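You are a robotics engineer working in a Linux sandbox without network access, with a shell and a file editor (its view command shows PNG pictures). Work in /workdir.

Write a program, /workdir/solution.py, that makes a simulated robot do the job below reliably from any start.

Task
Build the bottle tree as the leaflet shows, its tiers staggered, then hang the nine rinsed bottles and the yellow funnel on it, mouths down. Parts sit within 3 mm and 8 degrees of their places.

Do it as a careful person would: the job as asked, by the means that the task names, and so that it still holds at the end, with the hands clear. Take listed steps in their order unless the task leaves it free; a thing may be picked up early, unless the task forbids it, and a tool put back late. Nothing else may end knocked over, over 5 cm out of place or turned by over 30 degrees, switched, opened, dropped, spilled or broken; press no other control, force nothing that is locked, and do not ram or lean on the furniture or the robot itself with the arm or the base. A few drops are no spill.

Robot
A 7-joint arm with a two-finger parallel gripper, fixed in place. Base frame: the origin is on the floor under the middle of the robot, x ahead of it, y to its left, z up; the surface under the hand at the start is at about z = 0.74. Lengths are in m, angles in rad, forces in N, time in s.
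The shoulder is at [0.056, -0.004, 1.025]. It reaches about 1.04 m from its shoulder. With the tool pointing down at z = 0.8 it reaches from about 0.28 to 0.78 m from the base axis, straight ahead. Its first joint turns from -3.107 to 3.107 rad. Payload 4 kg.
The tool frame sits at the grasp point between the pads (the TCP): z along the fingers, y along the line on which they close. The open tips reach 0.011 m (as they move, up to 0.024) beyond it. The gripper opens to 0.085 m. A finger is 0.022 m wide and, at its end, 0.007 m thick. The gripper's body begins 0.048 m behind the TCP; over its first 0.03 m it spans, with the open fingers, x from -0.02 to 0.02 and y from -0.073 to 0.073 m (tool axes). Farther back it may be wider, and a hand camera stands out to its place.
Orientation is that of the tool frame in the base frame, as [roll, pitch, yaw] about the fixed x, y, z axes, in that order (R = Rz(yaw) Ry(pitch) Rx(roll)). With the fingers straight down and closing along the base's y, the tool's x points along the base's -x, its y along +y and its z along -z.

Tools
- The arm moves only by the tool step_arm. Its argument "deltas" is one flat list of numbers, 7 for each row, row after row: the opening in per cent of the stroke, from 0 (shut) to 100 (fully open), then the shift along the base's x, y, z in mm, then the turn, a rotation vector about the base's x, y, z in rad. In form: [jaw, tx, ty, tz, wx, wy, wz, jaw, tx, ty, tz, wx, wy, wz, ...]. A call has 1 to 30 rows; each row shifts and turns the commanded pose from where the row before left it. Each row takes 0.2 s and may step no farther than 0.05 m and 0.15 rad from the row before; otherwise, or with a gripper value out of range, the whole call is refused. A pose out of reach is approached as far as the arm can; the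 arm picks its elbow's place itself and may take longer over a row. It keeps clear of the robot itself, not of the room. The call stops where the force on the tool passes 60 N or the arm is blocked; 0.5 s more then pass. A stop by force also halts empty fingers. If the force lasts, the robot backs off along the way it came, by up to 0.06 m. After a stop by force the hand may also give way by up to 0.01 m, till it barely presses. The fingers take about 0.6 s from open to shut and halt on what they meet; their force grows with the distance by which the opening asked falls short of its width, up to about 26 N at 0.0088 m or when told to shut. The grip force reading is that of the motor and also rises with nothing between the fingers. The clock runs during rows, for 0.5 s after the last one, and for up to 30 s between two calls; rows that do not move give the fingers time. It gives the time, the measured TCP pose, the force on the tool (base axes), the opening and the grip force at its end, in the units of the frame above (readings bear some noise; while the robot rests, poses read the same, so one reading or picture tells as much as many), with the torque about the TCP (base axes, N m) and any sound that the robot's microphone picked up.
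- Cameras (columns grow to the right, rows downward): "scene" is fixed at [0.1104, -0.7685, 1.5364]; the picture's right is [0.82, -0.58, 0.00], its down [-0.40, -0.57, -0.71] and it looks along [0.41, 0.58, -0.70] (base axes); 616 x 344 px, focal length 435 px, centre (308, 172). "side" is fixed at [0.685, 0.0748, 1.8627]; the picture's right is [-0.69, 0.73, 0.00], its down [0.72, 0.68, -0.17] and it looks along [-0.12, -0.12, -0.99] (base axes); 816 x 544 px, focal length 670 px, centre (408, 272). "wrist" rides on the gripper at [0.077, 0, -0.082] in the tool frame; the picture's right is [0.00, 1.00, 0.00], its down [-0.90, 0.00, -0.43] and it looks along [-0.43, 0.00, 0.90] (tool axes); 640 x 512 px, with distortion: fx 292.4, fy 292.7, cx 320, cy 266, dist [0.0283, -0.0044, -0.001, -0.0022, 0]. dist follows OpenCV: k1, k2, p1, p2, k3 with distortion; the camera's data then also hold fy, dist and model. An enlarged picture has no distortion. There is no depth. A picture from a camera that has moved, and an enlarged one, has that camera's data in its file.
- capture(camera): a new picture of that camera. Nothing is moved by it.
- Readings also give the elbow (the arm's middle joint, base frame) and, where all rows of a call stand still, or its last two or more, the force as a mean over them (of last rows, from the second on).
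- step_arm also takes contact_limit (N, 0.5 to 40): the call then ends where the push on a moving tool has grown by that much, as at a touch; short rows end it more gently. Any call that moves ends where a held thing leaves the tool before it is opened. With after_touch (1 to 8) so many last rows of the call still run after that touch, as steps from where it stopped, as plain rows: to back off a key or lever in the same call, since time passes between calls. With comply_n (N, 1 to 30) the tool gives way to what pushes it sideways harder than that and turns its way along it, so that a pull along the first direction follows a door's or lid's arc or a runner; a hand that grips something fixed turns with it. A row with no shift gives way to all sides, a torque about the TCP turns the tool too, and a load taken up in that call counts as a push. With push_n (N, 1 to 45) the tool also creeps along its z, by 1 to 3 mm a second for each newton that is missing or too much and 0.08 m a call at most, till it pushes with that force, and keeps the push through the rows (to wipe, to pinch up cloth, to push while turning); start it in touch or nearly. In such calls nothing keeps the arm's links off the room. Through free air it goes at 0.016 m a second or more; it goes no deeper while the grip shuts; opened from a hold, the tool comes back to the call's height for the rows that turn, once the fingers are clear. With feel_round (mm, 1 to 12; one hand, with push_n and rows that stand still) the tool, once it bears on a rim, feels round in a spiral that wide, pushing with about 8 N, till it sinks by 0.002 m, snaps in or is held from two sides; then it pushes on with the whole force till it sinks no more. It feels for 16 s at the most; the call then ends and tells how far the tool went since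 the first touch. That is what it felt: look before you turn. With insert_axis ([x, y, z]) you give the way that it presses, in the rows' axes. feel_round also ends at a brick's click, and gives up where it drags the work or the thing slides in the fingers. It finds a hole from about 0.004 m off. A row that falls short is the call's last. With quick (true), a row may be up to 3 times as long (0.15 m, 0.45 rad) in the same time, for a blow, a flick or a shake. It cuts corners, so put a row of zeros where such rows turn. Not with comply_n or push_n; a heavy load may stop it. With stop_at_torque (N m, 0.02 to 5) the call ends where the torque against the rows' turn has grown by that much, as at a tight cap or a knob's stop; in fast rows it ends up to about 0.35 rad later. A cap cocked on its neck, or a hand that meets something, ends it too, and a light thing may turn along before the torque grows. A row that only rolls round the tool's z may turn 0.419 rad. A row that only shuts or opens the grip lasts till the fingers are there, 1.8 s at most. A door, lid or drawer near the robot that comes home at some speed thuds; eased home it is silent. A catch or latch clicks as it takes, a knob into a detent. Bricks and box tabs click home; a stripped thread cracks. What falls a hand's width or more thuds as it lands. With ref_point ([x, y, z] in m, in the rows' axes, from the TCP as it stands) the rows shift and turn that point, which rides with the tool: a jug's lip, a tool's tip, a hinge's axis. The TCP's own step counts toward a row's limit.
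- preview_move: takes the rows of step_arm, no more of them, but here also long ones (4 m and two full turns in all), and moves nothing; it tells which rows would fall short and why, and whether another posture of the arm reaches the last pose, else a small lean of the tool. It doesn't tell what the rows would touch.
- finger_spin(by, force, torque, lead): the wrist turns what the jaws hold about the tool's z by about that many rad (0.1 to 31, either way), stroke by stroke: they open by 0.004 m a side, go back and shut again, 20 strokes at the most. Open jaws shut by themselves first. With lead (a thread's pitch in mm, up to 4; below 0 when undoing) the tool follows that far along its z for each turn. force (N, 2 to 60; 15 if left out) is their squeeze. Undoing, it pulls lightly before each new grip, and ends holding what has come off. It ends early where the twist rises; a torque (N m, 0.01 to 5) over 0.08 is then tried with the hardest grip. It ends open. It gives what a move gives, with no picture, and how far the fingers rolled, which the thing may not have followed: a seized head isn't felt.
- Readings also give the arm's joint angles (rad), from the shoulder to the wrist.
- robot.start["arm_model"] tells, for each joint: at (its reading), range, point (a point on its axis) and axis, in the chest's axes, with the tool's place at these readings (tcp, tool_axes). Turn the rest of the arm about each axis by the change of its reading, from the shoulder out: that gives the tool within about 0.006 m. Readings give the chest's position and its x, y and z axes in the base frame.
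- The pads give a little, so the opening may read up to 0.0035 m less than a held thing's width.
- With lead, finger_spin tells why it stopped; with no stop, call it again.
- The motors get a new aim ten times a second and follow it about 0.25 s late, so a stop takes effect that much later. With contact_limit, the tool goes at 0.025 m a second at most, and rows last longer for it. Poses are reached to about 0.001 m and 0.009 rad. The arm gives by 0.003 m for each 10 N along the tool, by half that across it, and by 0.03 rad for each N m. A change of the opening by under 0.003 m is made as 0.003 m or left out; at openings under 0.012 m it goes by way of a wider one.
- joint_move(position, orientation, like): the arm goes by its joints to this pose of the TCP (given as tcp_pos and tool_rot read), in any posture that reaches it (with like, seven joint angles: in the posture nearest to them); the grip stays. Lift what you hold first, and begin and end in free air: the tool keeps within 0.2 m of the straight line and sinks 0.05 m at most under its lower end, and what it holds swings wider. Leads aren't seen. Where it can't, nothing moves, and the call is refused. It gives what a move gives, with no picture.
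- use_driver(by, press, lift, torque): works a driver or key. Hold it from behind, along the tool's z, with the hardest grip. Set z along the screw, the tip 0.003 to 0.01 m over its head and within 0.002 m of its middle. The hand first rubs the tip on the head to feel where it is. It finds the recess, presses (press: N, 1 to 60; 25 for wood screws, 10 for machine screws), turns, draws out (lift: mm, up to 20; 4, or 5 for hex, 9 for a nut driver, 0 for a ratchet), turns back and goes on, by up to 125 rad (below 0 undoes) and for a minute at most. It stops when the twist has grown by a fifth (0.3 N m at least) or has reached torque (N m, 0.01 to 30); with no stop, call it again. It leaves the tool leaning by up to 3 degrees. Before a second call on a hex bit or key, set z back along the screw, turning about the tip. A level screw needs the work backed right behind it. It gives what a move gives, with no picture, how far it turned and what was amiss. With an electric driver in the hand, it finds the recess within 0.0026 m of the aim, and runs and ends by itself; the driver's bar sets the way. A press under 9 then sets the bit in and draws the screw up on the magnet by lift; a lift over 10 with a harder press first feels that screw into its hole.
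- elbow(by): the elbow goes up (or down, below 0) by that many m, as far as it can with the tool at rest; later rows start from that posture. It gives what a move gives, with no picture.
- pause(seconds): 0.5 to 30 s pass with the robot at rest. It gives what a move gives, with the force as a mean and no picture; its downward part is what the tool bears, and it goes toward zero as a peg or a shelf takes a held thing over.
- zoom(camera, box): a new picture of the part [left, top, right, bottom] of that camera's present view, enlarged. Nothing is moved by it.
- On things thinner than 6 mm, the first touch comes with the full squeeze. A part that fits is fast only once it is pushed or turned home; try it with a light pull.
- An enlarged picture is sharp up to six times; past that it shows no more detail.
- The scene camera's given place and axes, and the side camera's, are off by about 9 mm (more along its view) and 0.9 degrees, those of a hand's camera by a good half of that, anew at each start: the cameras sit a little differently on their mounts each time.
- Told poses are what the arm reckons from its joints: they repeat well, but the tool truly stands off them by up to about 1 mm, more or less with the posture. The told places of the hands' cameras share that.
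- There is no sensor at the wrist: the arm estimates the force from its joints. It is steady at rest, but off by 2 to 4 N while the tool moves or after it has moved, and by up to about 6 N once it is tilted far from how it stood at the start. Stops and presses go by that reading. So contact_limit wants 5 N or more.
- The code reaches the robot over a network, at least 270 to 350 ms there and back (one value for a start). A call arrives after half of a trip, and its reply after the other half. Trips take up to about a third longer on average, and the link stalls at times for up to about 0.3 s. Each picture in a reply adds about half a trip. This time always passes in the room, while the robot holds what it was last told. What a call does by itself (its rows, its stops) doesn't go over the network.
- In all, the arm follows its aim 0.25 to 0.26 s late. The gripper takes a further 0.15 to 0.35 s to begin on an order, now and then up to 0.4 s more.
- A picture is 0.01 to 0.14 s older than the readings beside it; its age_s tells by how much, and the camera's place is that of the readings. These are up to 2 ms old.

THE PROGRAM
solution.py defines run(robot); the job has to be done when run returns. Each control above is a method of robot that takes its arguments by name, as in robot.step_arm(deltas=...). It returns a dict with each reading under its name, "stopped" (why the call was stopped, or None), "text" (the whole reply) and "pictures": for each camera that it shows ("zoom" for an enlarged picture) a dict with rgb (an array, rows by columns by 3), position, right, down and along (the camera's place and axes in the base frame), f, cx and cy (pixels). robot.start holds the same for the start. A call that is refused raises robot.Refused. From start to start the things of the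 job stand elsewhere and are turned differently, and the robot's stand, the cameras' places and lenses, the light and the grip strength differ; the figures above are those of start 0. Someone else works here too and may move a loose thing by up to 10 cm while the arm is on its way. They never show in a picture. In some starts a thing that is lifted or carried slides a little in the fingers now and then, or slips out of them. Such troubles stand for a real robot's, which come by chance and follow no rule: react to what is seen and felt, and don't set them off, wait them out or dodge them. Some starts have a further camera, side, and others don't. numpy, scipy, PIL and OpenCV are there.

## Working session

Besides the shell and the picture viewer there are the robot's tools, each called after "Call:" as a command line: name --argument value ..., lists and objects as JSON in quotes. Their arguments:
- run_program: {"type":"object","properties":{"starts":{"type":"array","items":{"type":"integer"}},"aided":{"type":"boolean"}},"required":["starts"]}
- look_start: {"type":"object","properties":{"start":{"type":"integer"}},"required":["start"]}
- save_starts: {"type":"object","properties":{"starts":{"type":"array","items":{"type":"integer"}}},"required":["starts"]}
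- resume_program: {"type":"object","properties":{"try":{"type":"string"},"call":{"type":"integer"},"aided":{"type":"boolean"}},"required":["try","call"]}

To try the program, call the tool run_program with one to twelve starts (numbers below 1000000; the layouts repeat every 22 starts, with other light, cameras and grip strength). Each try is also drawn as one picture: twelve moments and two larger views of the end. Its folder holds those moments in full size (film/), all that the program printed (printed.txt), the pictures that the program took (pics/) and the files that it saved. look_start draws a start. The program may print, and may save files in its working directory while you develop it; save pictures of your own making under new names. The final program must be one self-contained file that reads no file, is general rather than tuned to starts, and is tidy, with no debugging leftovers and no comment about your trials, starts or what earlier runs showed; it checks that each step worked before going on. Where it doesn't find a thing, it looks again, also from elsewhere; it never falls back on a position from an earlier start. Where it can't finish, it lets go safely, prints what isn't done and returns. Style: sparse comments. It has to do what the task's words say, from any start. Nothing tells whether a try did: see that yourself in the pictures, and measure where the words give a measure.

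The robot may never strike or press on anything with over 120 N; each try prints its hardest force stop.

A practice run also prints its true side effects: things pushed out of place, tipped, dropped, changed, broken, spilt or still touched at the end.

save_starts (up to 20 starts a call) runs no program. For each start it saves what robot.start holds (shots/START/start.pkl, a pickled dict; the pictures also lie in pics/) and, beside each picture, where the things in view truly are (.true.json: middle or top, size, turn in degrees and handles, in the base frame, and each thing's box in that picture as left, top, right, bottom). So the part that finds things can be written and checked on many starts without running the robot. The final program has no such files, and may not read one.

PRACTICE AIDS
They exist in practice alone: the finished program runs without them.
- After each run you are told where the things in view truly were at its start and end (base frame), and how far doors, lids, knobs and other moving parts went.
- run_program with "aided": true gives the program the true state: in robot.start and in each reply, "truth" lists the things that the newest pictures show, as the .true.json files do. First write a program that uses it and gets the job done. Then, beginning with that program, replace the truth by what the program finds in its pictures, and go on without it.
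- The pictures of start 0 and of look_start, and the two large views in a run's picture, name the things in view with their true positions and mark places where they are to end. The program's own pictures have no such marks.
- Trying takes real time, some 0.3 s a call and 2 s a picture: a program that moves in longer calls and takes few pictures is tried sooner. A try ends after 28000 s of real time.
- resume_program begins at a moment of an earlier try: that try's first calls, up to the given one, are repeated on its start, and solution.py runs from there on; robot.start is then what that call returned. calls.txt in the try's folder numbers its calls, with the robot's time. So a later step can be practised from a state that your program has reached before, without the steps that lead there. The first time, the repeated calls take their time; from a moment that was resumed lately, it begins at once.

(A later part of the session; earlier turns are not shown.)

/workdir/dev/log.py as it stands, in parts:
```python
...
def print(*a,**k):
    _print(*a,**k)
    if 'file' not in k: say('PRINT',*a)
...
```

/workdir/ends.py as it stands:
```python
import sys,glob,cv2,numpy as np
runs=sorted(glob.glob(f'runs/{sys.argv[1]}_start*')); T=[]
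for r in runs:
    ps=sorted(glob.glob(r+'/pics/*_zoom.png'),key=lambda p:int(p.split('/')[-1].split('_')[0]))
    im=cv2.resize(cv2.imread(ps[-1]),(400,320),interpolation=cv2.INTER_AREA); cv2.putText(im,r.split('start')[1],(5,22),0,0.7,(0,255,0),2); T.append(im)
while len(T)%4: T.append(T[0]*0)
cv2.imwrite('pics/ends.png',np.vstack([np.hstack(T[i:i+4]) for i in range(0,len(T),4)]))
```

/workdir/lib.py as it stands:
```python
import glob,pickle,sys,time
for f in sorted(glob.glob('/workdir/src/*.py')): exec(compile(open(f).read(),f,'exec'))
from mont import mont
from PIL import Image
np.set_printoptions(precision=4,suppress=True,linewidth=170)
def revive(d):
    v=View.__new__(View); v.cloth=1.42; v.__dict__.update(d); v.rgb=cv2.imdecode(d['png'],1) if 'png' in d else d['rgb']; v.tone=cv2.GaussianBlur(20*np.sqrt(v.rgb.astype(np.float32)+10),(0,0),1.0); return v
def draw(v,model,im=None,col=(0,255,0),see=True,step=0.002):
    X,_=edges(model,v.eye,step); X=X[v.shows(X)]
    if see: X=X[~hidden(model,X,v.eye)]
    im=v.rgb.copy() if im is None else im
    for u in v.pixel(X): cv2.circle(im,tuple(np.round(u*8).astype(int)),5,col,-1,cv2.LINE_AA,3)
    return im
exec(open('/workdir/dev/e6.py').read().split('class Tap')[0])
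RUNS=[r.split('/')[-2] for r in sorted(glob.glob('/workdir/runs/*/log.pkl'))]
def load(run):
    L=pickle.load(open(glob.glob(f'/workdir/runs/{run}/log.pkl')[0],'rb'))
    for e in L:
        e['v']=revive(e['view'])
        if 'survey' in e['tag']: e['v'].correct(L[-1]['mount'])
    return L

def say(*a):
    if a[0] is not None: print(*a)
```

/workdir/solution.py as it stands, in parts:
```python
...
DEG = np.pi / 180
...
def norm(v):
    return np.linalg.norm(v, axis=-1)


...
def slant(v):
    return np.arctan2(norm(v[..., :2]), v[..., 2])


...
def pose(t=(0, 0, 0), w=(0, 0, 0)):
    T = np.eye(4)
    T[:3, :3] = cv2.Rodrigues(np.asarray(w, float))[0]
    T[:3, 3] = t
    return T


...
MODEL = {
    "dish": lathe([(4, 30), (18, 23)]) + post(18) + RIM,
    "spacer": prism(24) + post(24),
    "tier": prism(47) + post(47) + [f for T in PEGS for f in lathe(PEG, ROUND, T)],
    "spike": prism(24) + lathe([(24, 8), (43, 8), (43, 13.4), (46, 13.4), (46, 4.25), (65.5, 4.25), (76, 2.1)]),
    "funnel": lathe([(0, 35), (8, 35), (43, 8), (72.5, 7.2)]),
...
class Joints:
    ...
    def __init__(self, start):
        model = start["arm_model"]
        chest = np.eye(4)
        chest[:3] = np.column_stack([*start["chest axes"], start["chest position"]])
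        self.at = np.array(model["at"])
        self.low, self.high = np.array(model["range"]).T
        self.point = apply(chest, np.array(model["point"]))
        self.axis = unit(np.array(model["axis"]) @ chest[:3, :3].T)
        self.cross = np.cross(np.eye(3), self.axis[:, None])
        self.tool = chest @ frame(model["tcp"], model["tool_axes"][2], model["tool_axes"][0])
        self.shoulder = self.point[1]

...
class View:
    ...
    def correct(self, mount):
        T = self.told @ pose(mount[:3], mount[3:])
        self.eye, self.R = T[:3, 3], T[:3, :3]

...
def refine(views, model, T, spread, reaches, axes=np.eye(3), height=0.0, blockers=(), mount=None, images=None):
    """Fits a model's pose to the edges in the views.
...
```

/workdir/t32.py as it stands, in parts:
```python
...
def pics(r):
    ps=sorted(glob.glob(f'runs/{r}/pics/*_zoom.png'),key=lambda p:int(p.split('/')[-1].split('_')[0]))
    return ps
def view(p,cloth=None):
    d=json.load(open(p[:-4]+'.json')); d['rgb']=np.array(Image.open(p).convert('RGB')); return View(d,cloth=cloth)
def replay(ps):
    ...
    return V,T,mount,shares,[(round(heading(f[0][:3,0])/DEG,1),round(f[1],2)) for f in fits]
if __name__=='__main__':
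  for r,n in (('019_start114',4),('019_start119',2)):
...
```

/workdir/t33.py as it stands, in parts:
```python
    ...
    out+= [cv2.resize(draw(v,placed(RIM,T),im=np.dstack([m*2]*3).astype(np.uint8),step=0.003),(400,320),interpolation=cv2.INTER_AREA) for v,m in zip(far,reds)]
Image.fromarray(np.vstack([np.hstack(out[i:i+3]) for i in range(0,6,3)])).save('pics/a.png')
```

Call:
run_program --starts '[200,201,202,203,204,205,206,207,208,209,210]' --aided false

```text
start 200: the program ran to its end; ended at 640 s after 304 calls; force stops 0; side effects: none; picture: runs/020_start200/film.png
truly, at the start (base frame, m): drip dish middle [0.596, -0.074, 0.757], turned 86.0 degrees; white spacer middle [0.394, -0.138, 0.76], turned 42.0 degrees; peg tier middle [0.481, -0.278, 0.776], turned -97.0 degrees; rinsed bottle middle [0.375, 0.174, 0.763], turned 177.0 degrees; rinsed bottle middle [0.381, 0.314, 0.763], turned 177.0 degrees; rinsed bottle middle [0.444, 0.171, 0.763], turned 177.0 degrees; peg tier middle [0.47, -0.495, 0.776], turned -88.0 degrees; rinsed bottle middle [0.449, 0.311, 0.763], turned 177.0 degrees; rinsed bottle middle [0.513, 0.168, 0.763], turned 177.0 degrees; rinsed bottle middle [0.518, 0.308, 0.763], turned 177.0 degrees; peg tier middle [0.703, -0.334, 0.776], turned 100.0 degrees; rinsed bottle middle [0.582, 0.166, 0.763], turned 177.0 degrees; rinsed bottle middle [0.587, 0.305, 0.763], turned 177.0 degrees; rinsed bottle middle [0.651, 0.163, 0.763], turned 177.0 degrees; white spacer middle [0.4, -0.047, 0.76], turned 175.0 degrees; top spike middle [0.363, -0.215, 0.778], turned 36.0 degrees
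truly, at the end (base frame, m): drip dish middle [0.596, -0.074, 0.757], turned 86.0 degrees; white spacer middle [0.596, -0.074, 0.778], turned 26.0 degrees; peg tier middle [0.595, -0.092, 0.818], turned -94.0 degrees; rinsed bottle middle [0.531, -0.031, 0.851], turned -105.0 degrees; rinsed bottle middle [0.525, -0.108, 0.898], turned -84.0 degrees; rinsed bottle middle [0.603, 0.004, 0.898], turned 41.0 degrees; peg tier middle [0.61, -0.085, 0.865], turned -35.0 degrees; rinsed bottle middle [0.59, -0.153, 0.945], turned -24.0 degrees; rinsed bottle middle [0.66, -0.12, 0.898], turned 35.0 degrees; rinsed bottle middle [0.666, -0.04, 0.945], turned 69.0 degrees; peg tier middle [0.612, -0.067, 0.912], turned 26.0 degrees; rinsed bottle middle [0.667, -0.041, 0.851], turned -64.0 degrees; rinsed bottle middle [0.532, -0.03, 0.945], turned 146.0 degrees; rinsed bottle middle [0.59, -0.153, 0.851], turned 15.0 degrees; white spacer middle [0.596, -0.075, 0.943], turned 146.0 degrees; top spike middle [0.596, -0.075, 0.985], turned 26.0 degrees
The tree is built; the nine bottles and the funnel hang on it.

start 201: the program ran to its end; ended at 647 s after 297 calls; force stops 0; side effects: none; picture: runs/020_start201/film.png
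truly, at the start (base frame, m): drip dish middle [0.63, -0.163, 0.757], turned 99.0 degrees; white spacer middle [0.422, -0.036, 0.76], turned -78.0 degrees; peg tier middle [0.478, -0.412, 0.776], turned -90.0 degrees; rinsed bottle middle [0.438, 0.105, 0.763], turned 176.0 degrees; rinsed bottle middle [0.446, 0.245, 0.763], turned 176.0 degrees; rinsed bottle middle [0.506, 0.101, 0.763], turned 176.0 degrees; peg tier middle [0.444, -0.594, 0.776], turned -69.0 degrees; rinsed bottle middle [0.515, 0.241, 0.763], turned 176.0 degrees; rinsed bottle middle [0.575, 0.097, 0.763], turned 176.0 degrees; rinsed bottle middle [0.584, 0.237, 0.763], turned 176.0 degrees; peg tier middle [0.702, -0.398, 0.776], turned -98.0 degrees; rinsed bottle middle [0.644, 0.093, 0.763], turned 176.0 degrees; rinsed bottle middle [0.653, 0.233, 0.763], turned 176.0 degrees; rinsed bottle middle [0.713, 0.089, 0.763], turned 176.0 degrees; white spacer middle [0.413, -0.104, 0.76], turned -39.0 degrees; top spike middle [0.455, -0.296, 0.778], turned 173.0 degrees
truly, at the end (base frame, m): drip dish middle [0.63, -0.163, 0.757], turned 99.0 degrees; white spacer middle [0.63, -0.163, 0.943], turned -82.0 degrees; peg tier middle [0.633, -0.181, 0.818], turned -82.0 degrees; rinsed bottle middle [0.692, -0.115, 0.851], turned -52.0 degrees; rinsed bottle middle [0.703, -0.194, 0.898], turned 48.0 degrees; rinsed bottle middle [0.558, -0.134, 0.851], turned -65.0 degrees; peg tier middle [0.646, -0.17, 0.865], turned -22.0 degrees; rinsed bottle middle [0.692, -0.115, 0.945], turned 38.0 degrees; rinsed bottle middle [0.642, -0.241, 0.851], turned 28.0 degrees; rinsed bottle middle [0.641, -0.241, 0.945], turned -11.0 degrees; peg tier middle [0.633, -0.181, 0.912], turned -82.0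 degrees; rinsed bottle middle [0.62, -0.086, 0.898], turned 98.0 degrees; rinsed bottle middle [0.558, -0.134, 0.945], turned -66.0 degrees; rinsed bottle middle [0.569, -0.211, 0.898], turned -71.0 degrees; white spacer middle [0.63, -0.164, 0.778], turned -21.0 degrees; top spike middle [0.63, -0.163, 0.985], turned -142.0 degrees
The tree is built; the nine bottles and the funnel hang on it.

start 202: the program ran to its end; ended at 645 s after 302 calls; force stops 0; side effects: none; picture: runs/020_start202/film.png
truly, at the start (base frame, m): drip dish middle [0.649, -0.16, 0.757], turned 100.0 degrees; white spacer middle [0.47, -0.048, 0.76], turned -57.0 degrees; peg tier middle [0.568, -0.38, 0.776], turned -94.0 degrees; rinsed bottle middle [0.451, 0.135, 0.763], turned 168.0 degrees; rinsed bottle middle [0.479, 0.272, 0.763], turned 168.0 degrees; rinsed bottle middle [0.518, 0.121, 0.763], turned 168.0 degrees; peg tier middle [0.451, -0.55, 0.776], turned 170.0 degrees; rinsed bottle middle [0.547, 0.258, 0.763], turned 168.0 degrees; rinsed bottle middle [0.586, 0.107, 0.763], turned 168.0 degrees; rinsed bottle middle [0.614, 0.244, 0.763], turned 168.0 degrees; peg tier middle [0.743, -0.432, 0.776], turned -89.0 degrees; rinsed bottle middle [0.653, 0.093, 0.763], turned 168.0 degrees; rinsed bottle middle [0.682, 0.23, 0.763], turned 168.0 degrees; rinsed bottle middle [0.721, 0.079, 0.763], turned 168.0 degrees; white spacer middle [0.44, -0.122, 0.76], turned -53.0 degrees; top spike middle [0.422, -0.253, 0.778], turned 102.0 degrees
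truly, at the end (base frame, m): drip dish middle [0.649, -0.16, 0.757], turned 100.0 degrees; white spacer middle [0.649, -0.16, 0.778], turned -80.0 degrees; peg tier middle [0.651, -0.177, 0.818], turned -81.0 degrees; rinsed bottle middle [0.662, -0.237, 0.851], turned 30.0 degrees; rinsed bottle middle [0.709, -0.111, 0.851], turned -51.0 degrees; rinsed bottle middle [0.576, -0.132, 0.851], turned -64.0 degrees; peg tier middle [0.635, -0.171, 0.865], turned -141.0 degrees; rinsed bottle middle [0.709, -0.11, 0.945], turned 40.0 degrees; rinsed bottle middle [0.722, -0.188, 0.898], turned 22.0 degrees; rinsed bottle middle [0.662, -0.237, 0.945], turned -10.0 degrees; peg tier middle [0.652, -0.177, 0.912], turned -80.0 degrees; rinsed bottle middle [0.637, -0.083, 0.898], turned 55.0 degrees; rinsed bottle middle [0.575, -0.134, 0.945], turned 51.0 degrees; rinsed bottle middle [0.588, -0.209, 0.898], turned -70.0 degrees; white spacer middle [0.649, -0.16, 0.943], turned -80.0 degrees; top spike middle [0.649, -0.16, 0.985], turned 100.0 degrees
The tree is built; the nine bottles and the funnel hang on it.

start 203: the program ran to its end; ended at 733 s after 324 calls; force stops 0; side effects: none; picture: runs/020_start203/film.png
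truly, at the start (base frame, m): drip dish middle [0.667, -0.107, 0.757], turned 71.0 degrees; white spacer middle [0.473, -0.048, 0.76], turned -157.0 degrees; peg tier middle [0.526, -0.353, 0.776], turned -128.0 degrees; rinsed bottle middle [0.518, 0.152, 0.763], turned -169.0 degrees; rinsed bottle middle [0.491, 0.29, 0.763], turned -169.0 degrees; rinsed bottle middle [0.586, 0.165, 0.763], turned -169.0 degrees; peg tier middle [0.584, -0.59, 0.776], turned -60.0 degrees; rinsed bottle middle [0.559, 0.303, 0.763], turned -169.0 degrees; rinsed bottle middle [0.653, 0.179, 0.763], turned -169.0 degrees; rinsed bottle middle [0.627, 0.316, 0.763], turned -169.0 degrees; peg tier middle [0.705, -0.342, 0.776], turned -74.0 degrees; rinsed bottle middle [0.721, 0.192, 0.763], turned -169.0 degrees; rinsed bottle middle [0.695, 0.329, 0.763], turned -169.0 degrees; rinsed bottle middle [0.789, 0.205, 0.763], turned -169.0 degrees; white spacer middle [0.453, 0.02, 0.76], turned 172.0 degrees; top spike middle [0.478, -0.199, 0.778], turned -85.0 degrees
truly, at the end (base frame, m): drip dish middle [0.648, -0.168, 0.757], turned 71.0 degrees; white spacer middle [0.648, -0.169, 0.778], turned -169.0 degrees; peg tier middle [0.659, -0.181, 0.818], turned -50.0 degrees; rinsed bottle middle [0.699, -0.228, 0.851], turned 41.0 degrees; rinsed bottle middle [0.725, -0.153, 0.898], turned -32.0 degrees; rinsed bottle middle [0.675, -0.095, 0.851], turned -40.0 degrees; peg tier middle [0.659, -0.181, 0.912], turned -50.0 degrees; rinsed bottle middle [0.622, -0.242, 0.898], turned -19.0 degrees; rinsed bottle middle [0.57, -0.182, 0.851], turned 80.0 degrees; rinsed bottle middle [0.699, -0.228, 0.945], turned 21.0 degrees; peg tier middle [0.642, -0.185, 0.865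], turned -109.0 degrees; rinsed bottle middle [0.597, -0.109, 0.898], turned 131.0 degrees; rinsed bottle middle [0.674, -0.094, 0.945], turned 27.0 degrees; rinsed bottle middle [0.573, -0.182, 0.947], turned -87.0 degrees; white spacer middle [0.648, -0.168, 0.943], turned 130.0 degrees; top spike middle [0.648, -0.168, 0.985], turned -49.0 degrees
Trying again: the tree did not stay where it was
The tree is built; the nine bottles and the funnel hang on it.

start 204: the program ran to its end; ended at 672 s after 309 calls; force stops 0; side effects: none; picture: runs/020_start204/film.png
truly, at the start (base frame, m): drip dish middle [0.54, 0.386, 0.757], turned -137.0 degrees; white spacer middle [0.332, 0.263, 0.76], turned -168.0 degrees; peg tier middle [0.552, 0.095, 0.776], turned -45.0 degrees; rinsed bottle middle [0.222, 0.424, 0.763], turned -131.0 degrees; rinsed bottle middle [0.115, 0.514, 0.763], turned -131.0 degrees; rinsed bottle middle [0.267, 0.476, 0.763], turned -131.0 degrees; peg tier middle [0.806, 0.049, 0.776], turned -172.0 degrees; rinsed bottle middle [0.159, 0.567, 0.763], turned -131.0 degrees; rinsed bottle middle [0.311, 0.529, 0.763], turned -131.0 degrees; rinsed bottle middle [0.204, 0.619, 0.763], turned -131.0 degrees; peg tier middle [0.747, 0.235, 0.776], turned 46.0 degrees; rinsed bottle middle [0.355, 0.582, 0.763], turned -131.0 degrees; rinsed bottle middle [0.248, 0.672, 0.763], turned -131.0 degrees; rinsed bottle middle [0.4, 0.635, 0.763], turned -131.0 degrees; white spacer middle [0.409, 0.291, 0.76], turned -131.0 degrees; top spike middle [0.673, 0.161, 0.778], turned 13.0 degrees
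truly, at the end (base frame, m): drip dish middle [0.54, 0.386, 0.757], turned -137.0 degrees; white spacer middle [0.54, 0.387, 0.943], turned 164.0 degrees; peg tier middle [0.556, 0.381, 0.818], turned -18.0 degrees; rinsed bottle middle [0.614, 0.362, 0.851], turned 90.0 degrees; rinsed bottle middle [0.595, 0.442, 0.898], turned 88.0 degrees; rinsed bottle middle [0.524, 0.464, 0.851], turned 12.0 degrees; peg tier middle [0.527, 0.375, 0.912], turned -135.0 degrees; rinsed bottle middle [0.466, 0.408, 0.899], turned 135.0 degrees; rinsed bottle middle [0.481, 0.335, 0.851], turned -29.0 degrees; rinsed bottle middle [0.615, 0.367, 0.945], turned 56.0 degrees; peg tier middle [0.552, 0.399, 0.865], turned 45.0 degrees; rinsed bottle middle [0.56, 0.311, 0.898], turned 105.0 degrees; rinsed bottle middle [0.485, 0.333, 0.946], turned -18.0 degrees; rinsed bottle middle [0.52, 0.463, 0.945], turned 105.0 degrees; white spacer middle [0.54, 0.387, 0.778], turned -138.0 degrees; top spike middle [0.539, 0.386, 0.985], turned 44.0 degrees
The tree is built; the nine bottles and the funnel hang on it.

start 205: the program ran to its end; ended at 650 s after 303 calls; force stops 0; side effects: none; picture: runs/020_start205/film.png
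truly, at the start (base frame, m): drip dish middle [0.631, -0.161, 0.757], turned -99.0 degrees; white spacer middle [0.452, -0.065, 0.76], turned -29.0 degrees; peg tier middle [0.483, -0.434, 0.776], turned -124.0 degrees; rinsed bottle middle [0.486, 0.13, 0.763], turned 176.0 degrees; rinsed bottle middle [0.495, 0.27, 0.763], turned 176.0 degrees; rinsed bottle middle [0.554, 0.126, 0.763], turned 176.0 degrees; peg tier middle [0.505, -0.636, 0.776], turned -106.0 degrees; rinsed bottle middle [0.563, 0.266, 0.763], turned 176.0 degrees; rinsed bottle middle [0.623, 0.122, 0.763], turned 176.0 degrees; rinsed bottle middle [0.632, 0.261, 0.763], turned 176.0 degrees; peg tier middle [0.66, -0.418, 0.776], turned -104.0 degrees; rinsed bottle middle [0.692, 0.117, 0.763], turned 176.0 degrees; rinsed bottle middle [0.701, 0.257, 0.763], turned 176.0 degrees; rinsed bottle middle [0.761, 0.113, 0.763], turned 176.0 degrees; white spacer middle [0.427, -0.137, 0.76], turned 178.0 degrees; top spike middle [0.444, -0.217, 0.778], turned 136.0 degrees
truly, at the end (base frame, m): drip dish middle [0.631, -0.161, 0.757], turned -99.0 degrees; white spacer middle [0.631, -0.161, 0.778], turned -99.0 degrees; peg tier middle [0.628, -0.179, 0.818], turned -100.0 degrees; rinsed bottle middle [0.705, -0.135, 0.851], turned -51.0 degrees; rinsed bottle middle [0.692, -0.212, 0.898], turned 31.0 degrees; rinsed bottle middle [0.573, -0.11, 0.852], turned -84.0 degrees; peg tier middle [0.629, -0.179, 0.912], turned -100.0 degrees; rinsed bottle middle [0.558, -0.189, 0.898], turned -70.0 degrees; rinsed bottle middle [0.617, -0.239, 0.851], turned 36.0 degrees; rinsed bottle middle [0.705, -0.135, 0.945], turned 20.0 degrees; peg tier middle [0.645, -0.173, 0.865], turned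 -40.0 degrees; rinsed bottle middle [0.645, -0.086, 0.899], turned 49.0 degrees; rinsed bottle middle [0.572, -0.112, 0.946], turned 74.0 degrees; rinsed bottle middle [0.62, -0.239, 0.946], turned 38.0 degrees; white spacer middle [0.632, -0.162, 0.943], turned 140.0 degrees; top spike middle [0.632, -0.161, 0.985], turned 140.0 degrees
The tree is built; the nine bottles and the funnel hang on it.

start 206: the program ran to its end; ended at 631 s after 299 calls; force stops 0; side effects: none; picture: runs/020_start206/film.png
truly, at the start (base frame, m): drip dish middle [0.664, -0.068, 0.757], turned 69.0 degrees; white spacer middle [0.436, 0.067, 0.76], turned 118.0 degrees; peg tier middle [0.469, -0.309, 0.776], turned -95.0 degrees; rinsed bottle middle [0.438, 0.228, 0.763], turned 172.0 degrees; rinsed bottle middle [0.457, 0.366, 0.763], turned 172.0 degrees; rinsed bottle middle [0.507, 0.219, 0.763], turned 172.0 degrees; peg tier middle [0.58, -0.45, 0.776], turned -91.0 degrees; rinsed bottle middle [0.525, 0.357, 0.763], turned 172.0 degrees; rinsed bottle middle [0.575, 0.21, 0.763], turned 172.0 degrees; rinsed bottle middle [0.594, 0.348, 0.763], turned 172.0 degrees; peg tier middle [0.707, -0.301, 0.776], turned 1.0 degrees; rinsed bottle middle [0.644, 0.201, 0.763], turned 172.0 degrees; rinsed bottle middle [0.662, 0.339, 0.763], turned 172.0 degrees; rinsed bottle middle [0.712, 0.192, 0.763], turned 172.0 degrees; white spacer middle [0.463, -0.039, 0.76], turned 59.0 degrees; top spike middle [0.411, -0.184, 0.778], turned -41.0 degrees
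truly, at the end (base frame, m): drip dish middle [0.664, -0.067, 0.757], turned 69.0 degrees; white spacer middle [0.663, -0.067, 0.943], turned 126.0 degrees; peg tier middle [0.674, -0.081, 0.818], turned -53.0 degrees; rinsed bottle middle [0.694, 0.005, 0.851], turned -42.0 degrees; rinsed bottle middle [0.741, -0.056, 0.898], turned 52.0 degrees; rinsed bottle middle [0.711, -0.13, 0.851], turned 37.0 degrees; peg tier middle [0.657, -0.083, 0.865], turned -112.0 degrees; rinsed bottle middle [0.709, -0.13, 0.945], turned 17.0 degrees; rinsed bottle middle [0.586, -0.077, 0.851], turned -83.0 degrees; rinsed bottle middle [0.695, 0.004, 0.946], turned 35.0 degrees; peg tier middle [0.67, -0.051, 0.912], turned 66.0 degrees; rinsed bottle middle [0.634, -0.139, 0.898], turned 24.0 degrees; rinsed bottle middle [0.587, -0.075, 0.946], turned -89.0 degrees; rinsed bottle middle [0.615, -0.005, 0.898], turned 57.0 degrees; white spacer middle [0.663, -0.067, 0.778], turned 68.0 degrees; top spike middle [0.663, -0.067, 0.985], turned 6.0 degrees
The tree is built; the nine bottles and the funnel hang on it.

start 207: the program ran to its end; ended at 650 s after 302 calls; force stops 0; side effects: none; picture: runs/020_start207/film.png
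truly, at the start (base frame, m): drip dish middle [0.639, -0.15, 0.757], turned -107.0 degrees; white spacer middle [0.419, -0.024, 0.76], turned 27.0 degrees; peg tier middle [0.508, -0.394, 0.776], turned -65.0 degrees; rinsed bottle middle [0.474, 0.109, 0.763], turned -171.0 degrees; rinsed bottle middle [0.452, 0.247, 0.763], turned -171.0 degrees; rinsed bottle middle [0.543, 0.12, 0.763], turned -171.0 degrees; peg tier middle [0.539, -0.618, 0.776], turned -74.0 degrees; rinsed bottle middle [0.52, 0.258, 0.763], turned -171.0 degrees; rinsed bottle middle [0.611, 0.131, 0.763], turned -171.0 degrees; rinsed bottle middle [0.588, 0.269, 0.763], turned -171.0 degrees; peg tier middle [0.71, -0.425, 0.776], turned 0.0 degrees; rinsed bottle middle [0.679, 0.142, 0.763], turned -171.0 degrees; rinsed bottle middle [0.656, 0.28, 0.763], turned -171.0 degrees; rinsed bottle middle [0.747, 0.153, 0.763], turned -171.0 degrees; white spacer middle [0.451, -0.113, 0.76], turned 44.0 degrees; top spike middle [0.403, -0.202, 0.778], turned -179.0 degrees
truly, at the end (base frame, m): drip dish middle [0.639, -0.15, 0.757], turned -107.0 degrees; white spacer middle [0.638, -0.15, 0.943], turned -47.0 degrees; peg tier middle [0.65, -0.162, 0.818], turned -46.0 degrees; rinsed bottle middle [0.693, -0.207, 0.851], turned 43.0 degrees; rinsed bottle middle [0.66, -0.074, 0.851], turned -35.0 degrees; rinsed bottle middle [0.715, -0.131, 0.898], turned -30.0 degrees; peg tier middle [0.655, -0.146, 0.865], turned 13.0 degrees; rinsed bottle middle [0.585, -0.093, 0.898], turned 90.0 degrees; rinsed bottle middle [0.562, -0.168, 0.851], turned 84.0 degrees; rinsed bottle middle [0.616, -0.225, 0.898], turned 3.0 degrees; peg tier middle [0.643, -0.134, 0.912], turned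 73.0 degrees; rinsed bottle middle [0.693, -0.206, 0.945], turned 25.0 degrees; rinsed bottle middle [0.662, -0.075, 0.945], turned 30.0 degrees; rinsed bottle middle [0.562, -0.167, 0.945], turned -78.0 degrees; white spacer middle [0.639, -0.15, 0.778], turned 74.0 degrees; top spike middle [0.638, -0.15, 0.985], turned -107.0 degrees
The tree is built; the nine bottles and the funnel hang on it.

start 208: the program ran to its end; ended at 665 s after 311 calls; force stops 0; side effects: none; picture: runs/020_start208/film.png
truly, at the start (base frame, m): drip dish middle [0.597, -0.086, 0.757], turned -88.0 degrees; white spacer middle [0.424, -0.041, 0.76], turned -152.0 degrees; peg tier middle [0.397, -0.276, 0.776], turned -91.0 degrees; rinsed bottle middle [0.407, 0.231, 0.763], turned 178.0 degrees; rinsed bottle middle [0.412, 0.371, 0.763], turned 178.0 degrees; rinsed bottle middle [0.476, 0.229, 0.763], turned 178.0 degrees; peg tier middle [0.481, -0.472, 0.776], turned 98.0 degrees; rinsed bottle middle [0.481, 0.369, 0.763], turned 178.0 degrees; rinsed bottle middle [0.545, 0.226, 0.763], turned 178.0 degrees; rinsed bottle middle [0.55, 0.366, 0.763], turned 178.0 degrees; peg tier middle [0.595, -0.284, 0.776], turned -95.0 degrees; rinsed bottle middle [0.614, 0.224, 0.763], turned 178.0 degrees; rinsed bottle middle [0.619, 0.364, 0.763], turned 178.0 degrees; rinsed bottle middle [0.683, 0.222, 0.763], turned 178.0 degrees; white spacer middle [0.358, -0.157, 0.76], turned 67.0 degrees; top spike middle [0.433, 0.065, 0.778], turned -17.0 degrees
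truly, at the end (base frame, m): drip dish middle [0.597, -0.086, 0.757], turned -88.0 degrees; white spacer middle [0.597, -0.086, 0.778], turned 152.0 degrees; peg tier middle [0.598, -0.104, 0.912], turned -88.0 degrees; rinsed bottle middle [0.663, -0.044, 0.851], turned -38.0 degrees; rinsed bottle middle [0.666, -0.124, 0.898], turned 14.0 degrees; rinsed bottle middle [0.528, -0.049, 0.851], turned -72.0 degrees; peg tier middle [0.582, -0.078, 0.818], turned 152.0 degrees; rinsed bottle middle [0.596, -0.009, 0.899], turned 77.0 degrees; rinsed bottle middle [0.6, -0.165, 0.851], turned 22.0 degrees; rinsed bottle middle [0.599, -0.165, 0.945], turned 48.0 degrees; peg tier middle [0.612, -0.095, 0.865], turned -30.0 degrees; rinsed bottle middle [0.53, -0.126, 0.898], turned -79.0 degrees; rinsed bottle middle [0.53, -0.049, 0.947], turned 91.0 degrees; rinsed bottle middle [0.664, -0.045, 0.945], turned 75.0 degrees; white spacer middle [0.597, -0.087, 0.943], turned 32.0 degrees; top spike middle [0.597, -0.087, 0.985], turned -28.0 degrees
The tree is built; the nine bottles and the funnel hang on it.

start 209: the program ran to its end; ended at 638 s after 305 calls; force stops 0; side effects: none; picture: runs/020_start209/film.png
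truly, at the start (base frame, m): drip dish middle [0.588, -0.026, 0.757], turned -176.0 degrees; white spacer middle [0.416, -0.053, 0.76], turned -82.0 degrees; peg tier middle [0.475, -0.332, 0.776], turned 17.0 degrees; rinsed bottle middle [0.434, 0.245, 0.763], turned 171.0 degrees; rinsed bottle middle [0.456, 0.384, 0.763], turned 171.0 degrees; rinsed bottle middle [0.502, 0.235, 0.763], turned 171.0 degrees; peg tier middle [0.514, -0.505, 0.776], turned -64.0 degrees; rinsed bottle middle [0.524, 0.373, 0.763], turned 171.0 degrees; rinsed bottle middle [0.57, 0.224, 0.763], turned 171.0 degrees; rinsed bottle middle [0.592, 0.363, 0.763], turned 171.0 degrees; peg tier middle [0.65, -0.238, 0.776], turned 92.0 degrees; rinsed bottle middle [0.639, 0.214, 0.763], turned 171.0 degrees; rinsed bottle middle [0.66, 0.352, 0.763], turned 171.0 degrees; rinsed bottle middle [0.707, 0.203, 0.763], turned 171.0 degrees; white spacer middle [0.473, -0.193, 0.76], turned 68.0 degrees; top spike middle [0.406, -0.14, 0.778], turned 105.0 degrees
truly, at the end (base frame, m): drip dish middle [0.587, -0.026, 0.757], turned -176.0 degrees; white spacer middle [0.587, -0.027, 0.943], turned -55.0 degrees; peg tier middle [0.577, -0.012, 0.865], turned 124.0 degrees; rinsed bottle middle [0.63, -0.092, 0.851], turned 52.0 degrees; rinsed bottle middle [0.665, -0.021, 0.898], turned 75.0 degrees; rinsed bottle middle [0.623, 0.043, 0.851], turned -27.0 degrees; peg tier middle [0.597, -0.041, 0.912], turned -55.0 degrees; rinsed bottle middle [0.542, 0.038, 0.898], turned 124.0 degrees; rinsed bottle middle [0.509, -0.033, 0.851], turned -66.0 degrees; rinsed bottle middle [0.62, 0.043, 0.946], turned 99.0 degrees; peg tier middle [0.595, -0.011, 0.818], turned 64.0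 degrees; rinsed bottle middle [0.553, -0.096, 0.899], turned -63.0 degrees; rinsed bottle middle [0.511, -0.033, 0.947], turned -94.0 degrees; rinsed bottle middle [0.631, -0.09, 0.946], turned 9.0 degrees; white spacer middle [0.587, -0.027, 0.778], turned 64.0 degrees; top spike middle [0.586, -0.026, 0.985], turned -176.0 degrees
The tree is built; the nine bottles and the funnel hang on it.

start 210: the program ran to its end; ended at 654 s after 292 calls; force stops 0; side effects: none; picture: runs/020_start210/film.png
truly, at the start (base frame, m): drip dish middle [0.617, -0.119, 0.757], turned 85.0 degrees; white spacer middle [0.443, -0.113, 0.76], turned 22.0 degrees; peg tier middle [0.481, -0.371, 0.776], turned 101.0 degrees; rinsed bottle middle [0.381, 0.101, 0.763], turned -177.0 degrees; rinsed bottle middle [0.371, 0.241, 0.763], turned -177.0 degrees; rinsed bottle middle [0.45, 0.106, 0.763], turned -177.0 degrees; peg tier middle [0.449, -0.644, 0.776], turned -60.0 degrees; rinsed bottle middle [0.44, 0.246, 0.763], turned -177.0 degrees; rinsed bottle middle [0.518, 0.111, 0.763], turned -177.0 degrees; rinsed bottle middle [0.509, 0.251, 0.763], turned -177.0 degrees; peg tier middle [0.665, -0.375, 0.776], turned 89.0 degrees; rinsed bottle middle [0.587, 0.116, 0.763], turned -177.0 degrees; rinsed bottle middle [0.578, 0.255, 0.763], turned -177.0 degrees; rinsed bottle middle [0.656, 0.121, 0.763], turned -177.0 degrees; white spacer middle [0.356, -0.166, 0.76], turned 58.0 degrees; top spike middle [0.341, -0.251, 0.778], turned -35.0 degrees
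truly, at the end (base frame, m): drip dish middle [0.617, -0.12, 0.757], turned 85.0 degrees; white spacer middle [0.617, -0.119, 0.778], turned 25.0 degrees; peg tier middle [0.603, -0.109, 0.818], turned 145.0 degrees; rinsed bottle middle [0.553, -0.075, 0.851], turned -105.0 degrees; rinsed bottle middle [0.688, -0.086, 0.945], turned 25.0 degrees; rinsed bottle middle [0.624, -0.042, 0.899], turned 51.0 degrees; peg tier middle [0.633, -0.112, 0.912], turned 25.0 degrees; rinsed bottle middle [0.611, -0.198, 0.945], turned -24.0 degrees; rinsed bottle middle [0.682, -0.164, 0.898], turned 36.0 degrees; rinsed bottle middle [0.553, -0.075, 0.945], turned 145.0 degrees; peg tier middle [0.619, -0.102, 0.865], turned 85.0 degrees; rinsed bottle middle [0.688, -0.086, 0.851], turned -65.0 degrees; rinsed bottle middle [0.547, -0.153, 0.898], turned -84.0 degrees; rinsed bottle middle [0.611, -0.197, 0.851], turned 15.0 degrees; white spacer middle [0.618, -0.12, 0.943], turned 85.0 degrees; top spike middle [0.618, -0.12, 0.985], turned 25.0 degrees
The tree is built; the nine bottles and the funnel hang on it.
```

```bash
cd /workdir && python3 ends.py 020 && cat > t36.py <<'EOF'
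exec(open('t32.py').read().split("if __name__")[0])
from multiprocessing import Pool
SP={200:(.596,-.075),201:(.630,-.163),202:(.649,-.160),203:(.648,-.168),204:(.539,.386),205:(.632,-.161),206:(.663,-.067),207:(.638,-.150),208:(.597,-.087),209:(.586,-.026),210:(.618,-.120)}
def one(s):
    ps=pics(f'020_start{s}'); k=9*(s==203)
    V,T,m,sh,f=replay(ps[k:k+9]); cloth=V[0].cloth
    W=[view(p,cloth) for p in ps[-5:]]
    for v in W: v.correct(m)
    P=pose([*SP[s],0.974])
    fits=[refine([v],MODEL['funnel'],P,[.003,.003,.003,.03,.03,0],[3,2,1,1])[1] for v in W]
    W=[v for v,x in zip(W,fits) if x>0.45]
    F,share=refine(W,MODEL['funnel'],P,[.003,.003,.003,.05,.05,0],[3,2,1,1])
    d=F[:3,3]+0.022*F[:3,2]-[*SP[s],0.996]
    return f"{s} views {len(W)} share {share:.2f} funnel middle off spike axis {norm(d[:2])*1000:.1f} mm, dz {d[2]*1000:.1f} mm, tilt {slant(F[:3,2])/DEG:.1f} deg"
if __name__=='__main__':
    with Pool(2) as p: print('\n'.join(p.map(one,SP)))
    ps=pics('020_start203')[:12]; T=[]
    for p in ps:
        im=cv2.resize(cv2.imread(p),(240,192),interpolation=cv2.INTER_AREA); z=json.load(open(p[:-4]+'.json'))['position'][2]
        cv2.putText(im,p.split('/')[-1][:3]+f' cam z {z:.2f}',(5,20),0,0.55,(0,255,0),2); T.append(im)
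    cv2.imwrite('pics/a.png',np.vstack([np.hstack(T[i:i+6]) for i in (0,6)]))
EOF
python3 t36.py; cmp solution.py runs/020_start210/solution.py && echo same; grep -c "say(\|truth\|open(" solution.py
```

```text
200 views 0 share 0.00 funnel middle off spike axis 0.0 mm, dz 0.0 mm, tilt 0.0 deg
201 views 1 share 0.84 funnel middle off spike axis 0.8 mm, dz -13.0 mm, tilt 1.7 deg
202 views 1 share 0.86 funnel middle off spike axis 1.1 mm, dz -13.2 mm, tilt 1.3 deg
203 views 1 share 0.92 funnel middle off spike axis 0.9 mm, dz -12.8 mm, tilt 3.0 deg
204 views 0 share 0.00 funnel middle off spike axis 0.0 mm, dz 0.0 mm, tilt 0.0 deg
205 views 0 share 0.00 funnel middle off spike axis 0.0 mm, dz 0.0 mm, tilt 0.0 deg
206 views 0 share 0.00 funnel middle off spike axis 0.0 mm, dz 0.0 mm, tilt 0.0 deg
207 views 0 share 0.00 funnel middle off spike axis 0.0 mm, dz 0.0 mm, tilt 0.0 deg
208 views 1 share 0.52 funnel middle off spike axis 0.9 mm, dz -0.7 mm, tilt 2.6 deg
209 views 0 share 0.00 funnel middle off spike axis 0.0 mm, dz 0.0 mm, tilt 0.0 deg
210 views 0 share 0.00 funnel middle off spike axis 0.0 mm, dz 0.0 mm, tilt 0.0 deg
same
0
```

View /workdir/pics/ends.png

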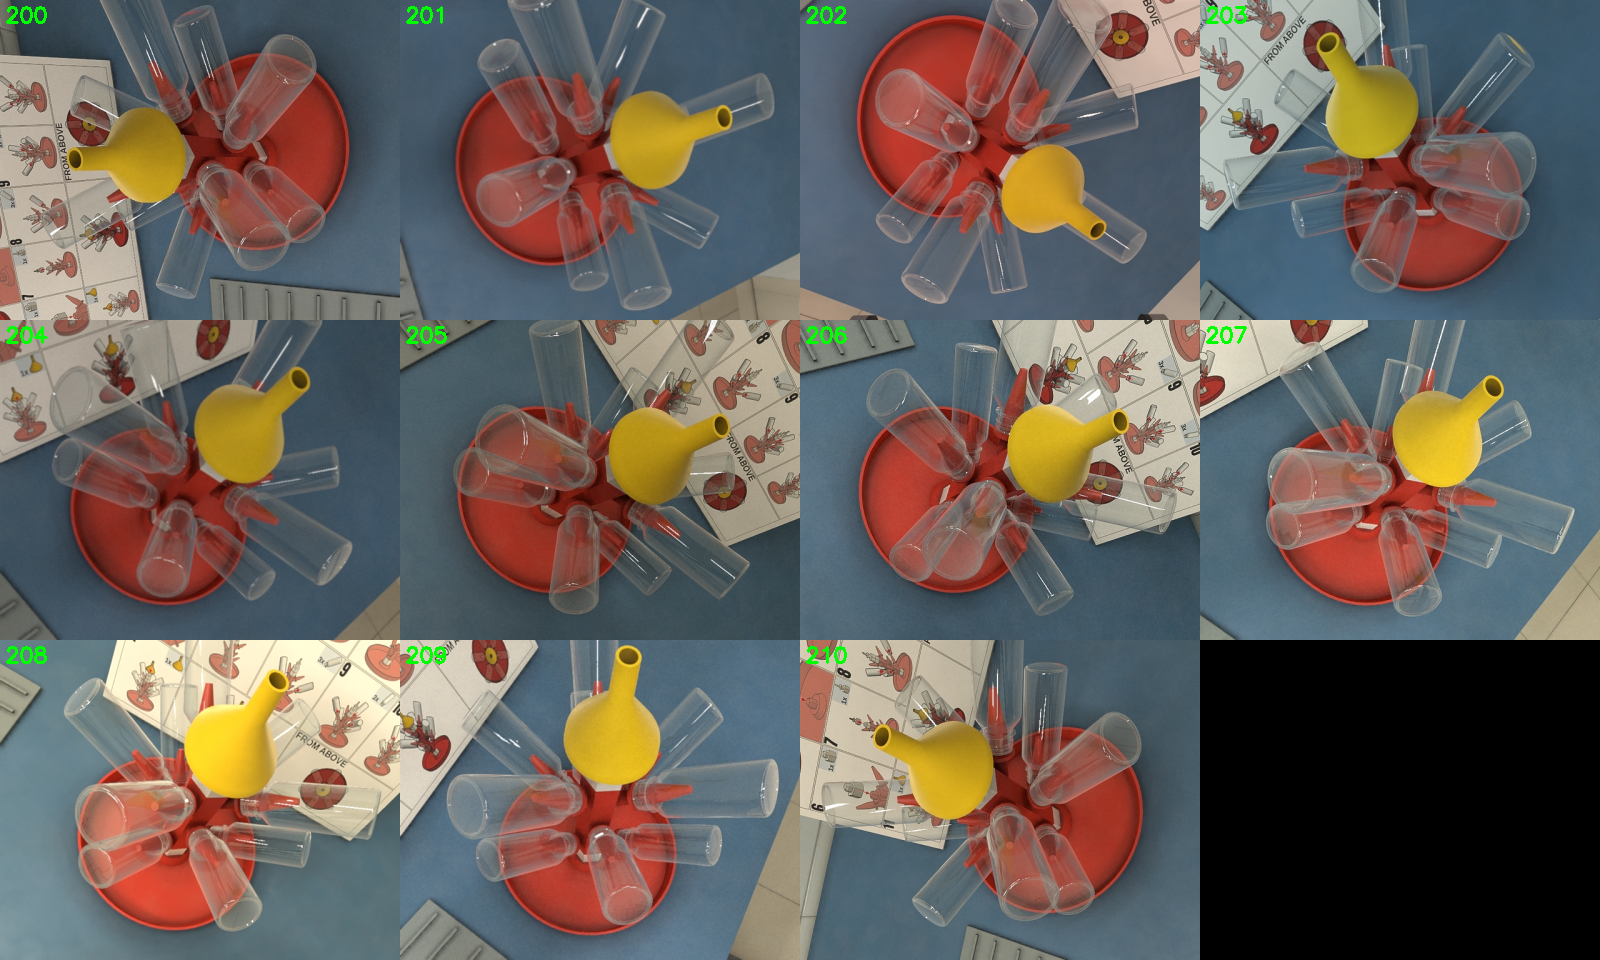

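View /workdir/pics/a.png

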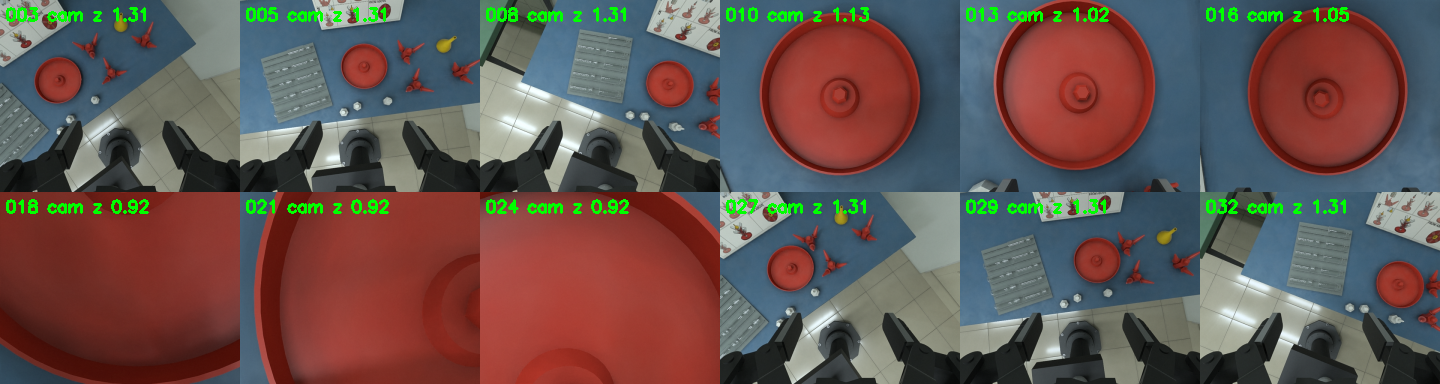

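```bash
cd /workdir && sed -i 's/0.974\]/0.960]/; s/d=F\[:3,3\]+0.022\*F\[:3,2\]/d=F[:3,3]+0.036*F[:3,2]/' t36.py && python3 t36.py; sed -n '1,12p;1470,1536p' solution.py
```

```text
200 views 3 share 0.51 funnel middle off spike axis 1.6 mm, dz -0.7 mm, tilt 1.7 deg
201 views 3 share 0.62 funnel middle off spike axis 0.6 mm, dz -0.7 mm, tilt 0.1 deg
202 views 3 share 0.67 funnel middle off spike axis 0.7 mm, dz -0.6 mm, tilt 0.5 deg
203 views 2 share 0.70 funnel middle off spike axis 0.7 mm, dz -0.6 mm, tilt 0.4 deg
204 views 3 share 0.55 funnel middle off spike axis 0.2 mm, dz -0.2 mm, tilt 3.6 deg
205 views 2 share 0.54 funnel middle off spike axis 1.2 mm, dz -0.5 mm, tilt 0.1 deg
206 views 2 share 0.64 funnel middle off spike axis 1.4 mm, dz -0.1 mm, tilt 0.5 deg
207 views 3 share 0.57 funnel middle off spike axis 1.2 mm, dz -0.5 mm, tilt 1.9 deg
208 views 2 share 0.68 funnel middle off spike axis 0.9 mm, dz -0.9 mm, tilt 0.2 deg
209 views 4 share 0.57 funnel middle off spike axis 0.5 mm, dz -0.6 mm, tilt 2.7 deg
210 views 2 share 0.60 funnel middle off spike axis 1.4 mm, dz 0.1 mm, tilt 1.3 deg
"""Builds the bottle tree and hangs the bottles and the funnel on it."""
from functools import cached_property
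from itertools import product

import cv2
import numpy as np
from scipy import ndimage
from scipy.spatial.distance import cdist
from scipy.spatial.transform import Rotation

UP = np.array([0.0, 0.0, 1.0])
FLAT = np.eye(3)[:2]
            self.search("bottle", bottle.middle)
            if self.lacks("bottle"):
                self.hung[key] = bottle
                print("A bottle is not seen properly on its peg.")

    # ---- the whole of it

    def free_pegs(self):
        """The empty pegs from the lowest tier up; on a tier, those that point away from the robot first."""
        away = unit(self.tree[0].T[:3, 3] * [1, 1, 0])
        pegs = [(n, k) for n in TIERS for k in range(3) if (n, k) not in self.hung]
        return sorted(pegs, key=lambda key: (key[0], -self.peg(*key)[:3, 2] @ away))

    def step(self):
        """Does the next thing that the leaflet asks for."""
        if self.plan is None:
            self.survey()
        elif len(self.tree) < len(ORDER) - 1:
            self.stack(ORDER[len(self.tree)])
        elif self.free_pegs():
            self.hang(*self.free_pegs()[0])
        elif len(self.tree) < len(ORDER):
            self.stack("funnel")
        else:
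            self.check_bottles(list(self.hung))
            self.checked = not self.free_pegs()

    def work(self):
        failures = 0
        for _ in range(60):
            if self.checked or failures > 4:
                return
            try:
                if failures and self.plan:
                    self.free_hand()
                    self.find_tree()
                self.step()
                failures = self.setbacks = 0
            except (Trouble, self.robot.Refused) as trouble:
                print("Trying again:", trouble)
                failures += 1
                self.setbacks += 1

    def finish(self):
        if self.checked:
            print("The tree is built; the nine bottles and the funnel hang on it.")
            return
        left = [*ORDER[max(1, len(self.tree)):], *[f"{self.needed('bottle')} of the bottles"] * (len(self.hung) < 9)]
        print("Not done:", ", ".join(left) or "the last check")
        arm = self.arm
        if self.held and self.is_held():
            try:
                self.put_back()
            except (Trouble, self.robot.Refused) as trouble:
                print("Setting the held part down on the spot:", trouble)
                arm.line(shifted(arm.aim, (TABLE - arm.aim[2, 3]) * UP), 0.005, contact_limit=6)
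        if self.held:
            self.release(0.05)
        arm.line(shifted(arm.aim, 0.05 * UP), contact_limit=8)


def run(robot):
    job = Job(robot)
    try:
        job.work()
    finally:
        job.finish()
```

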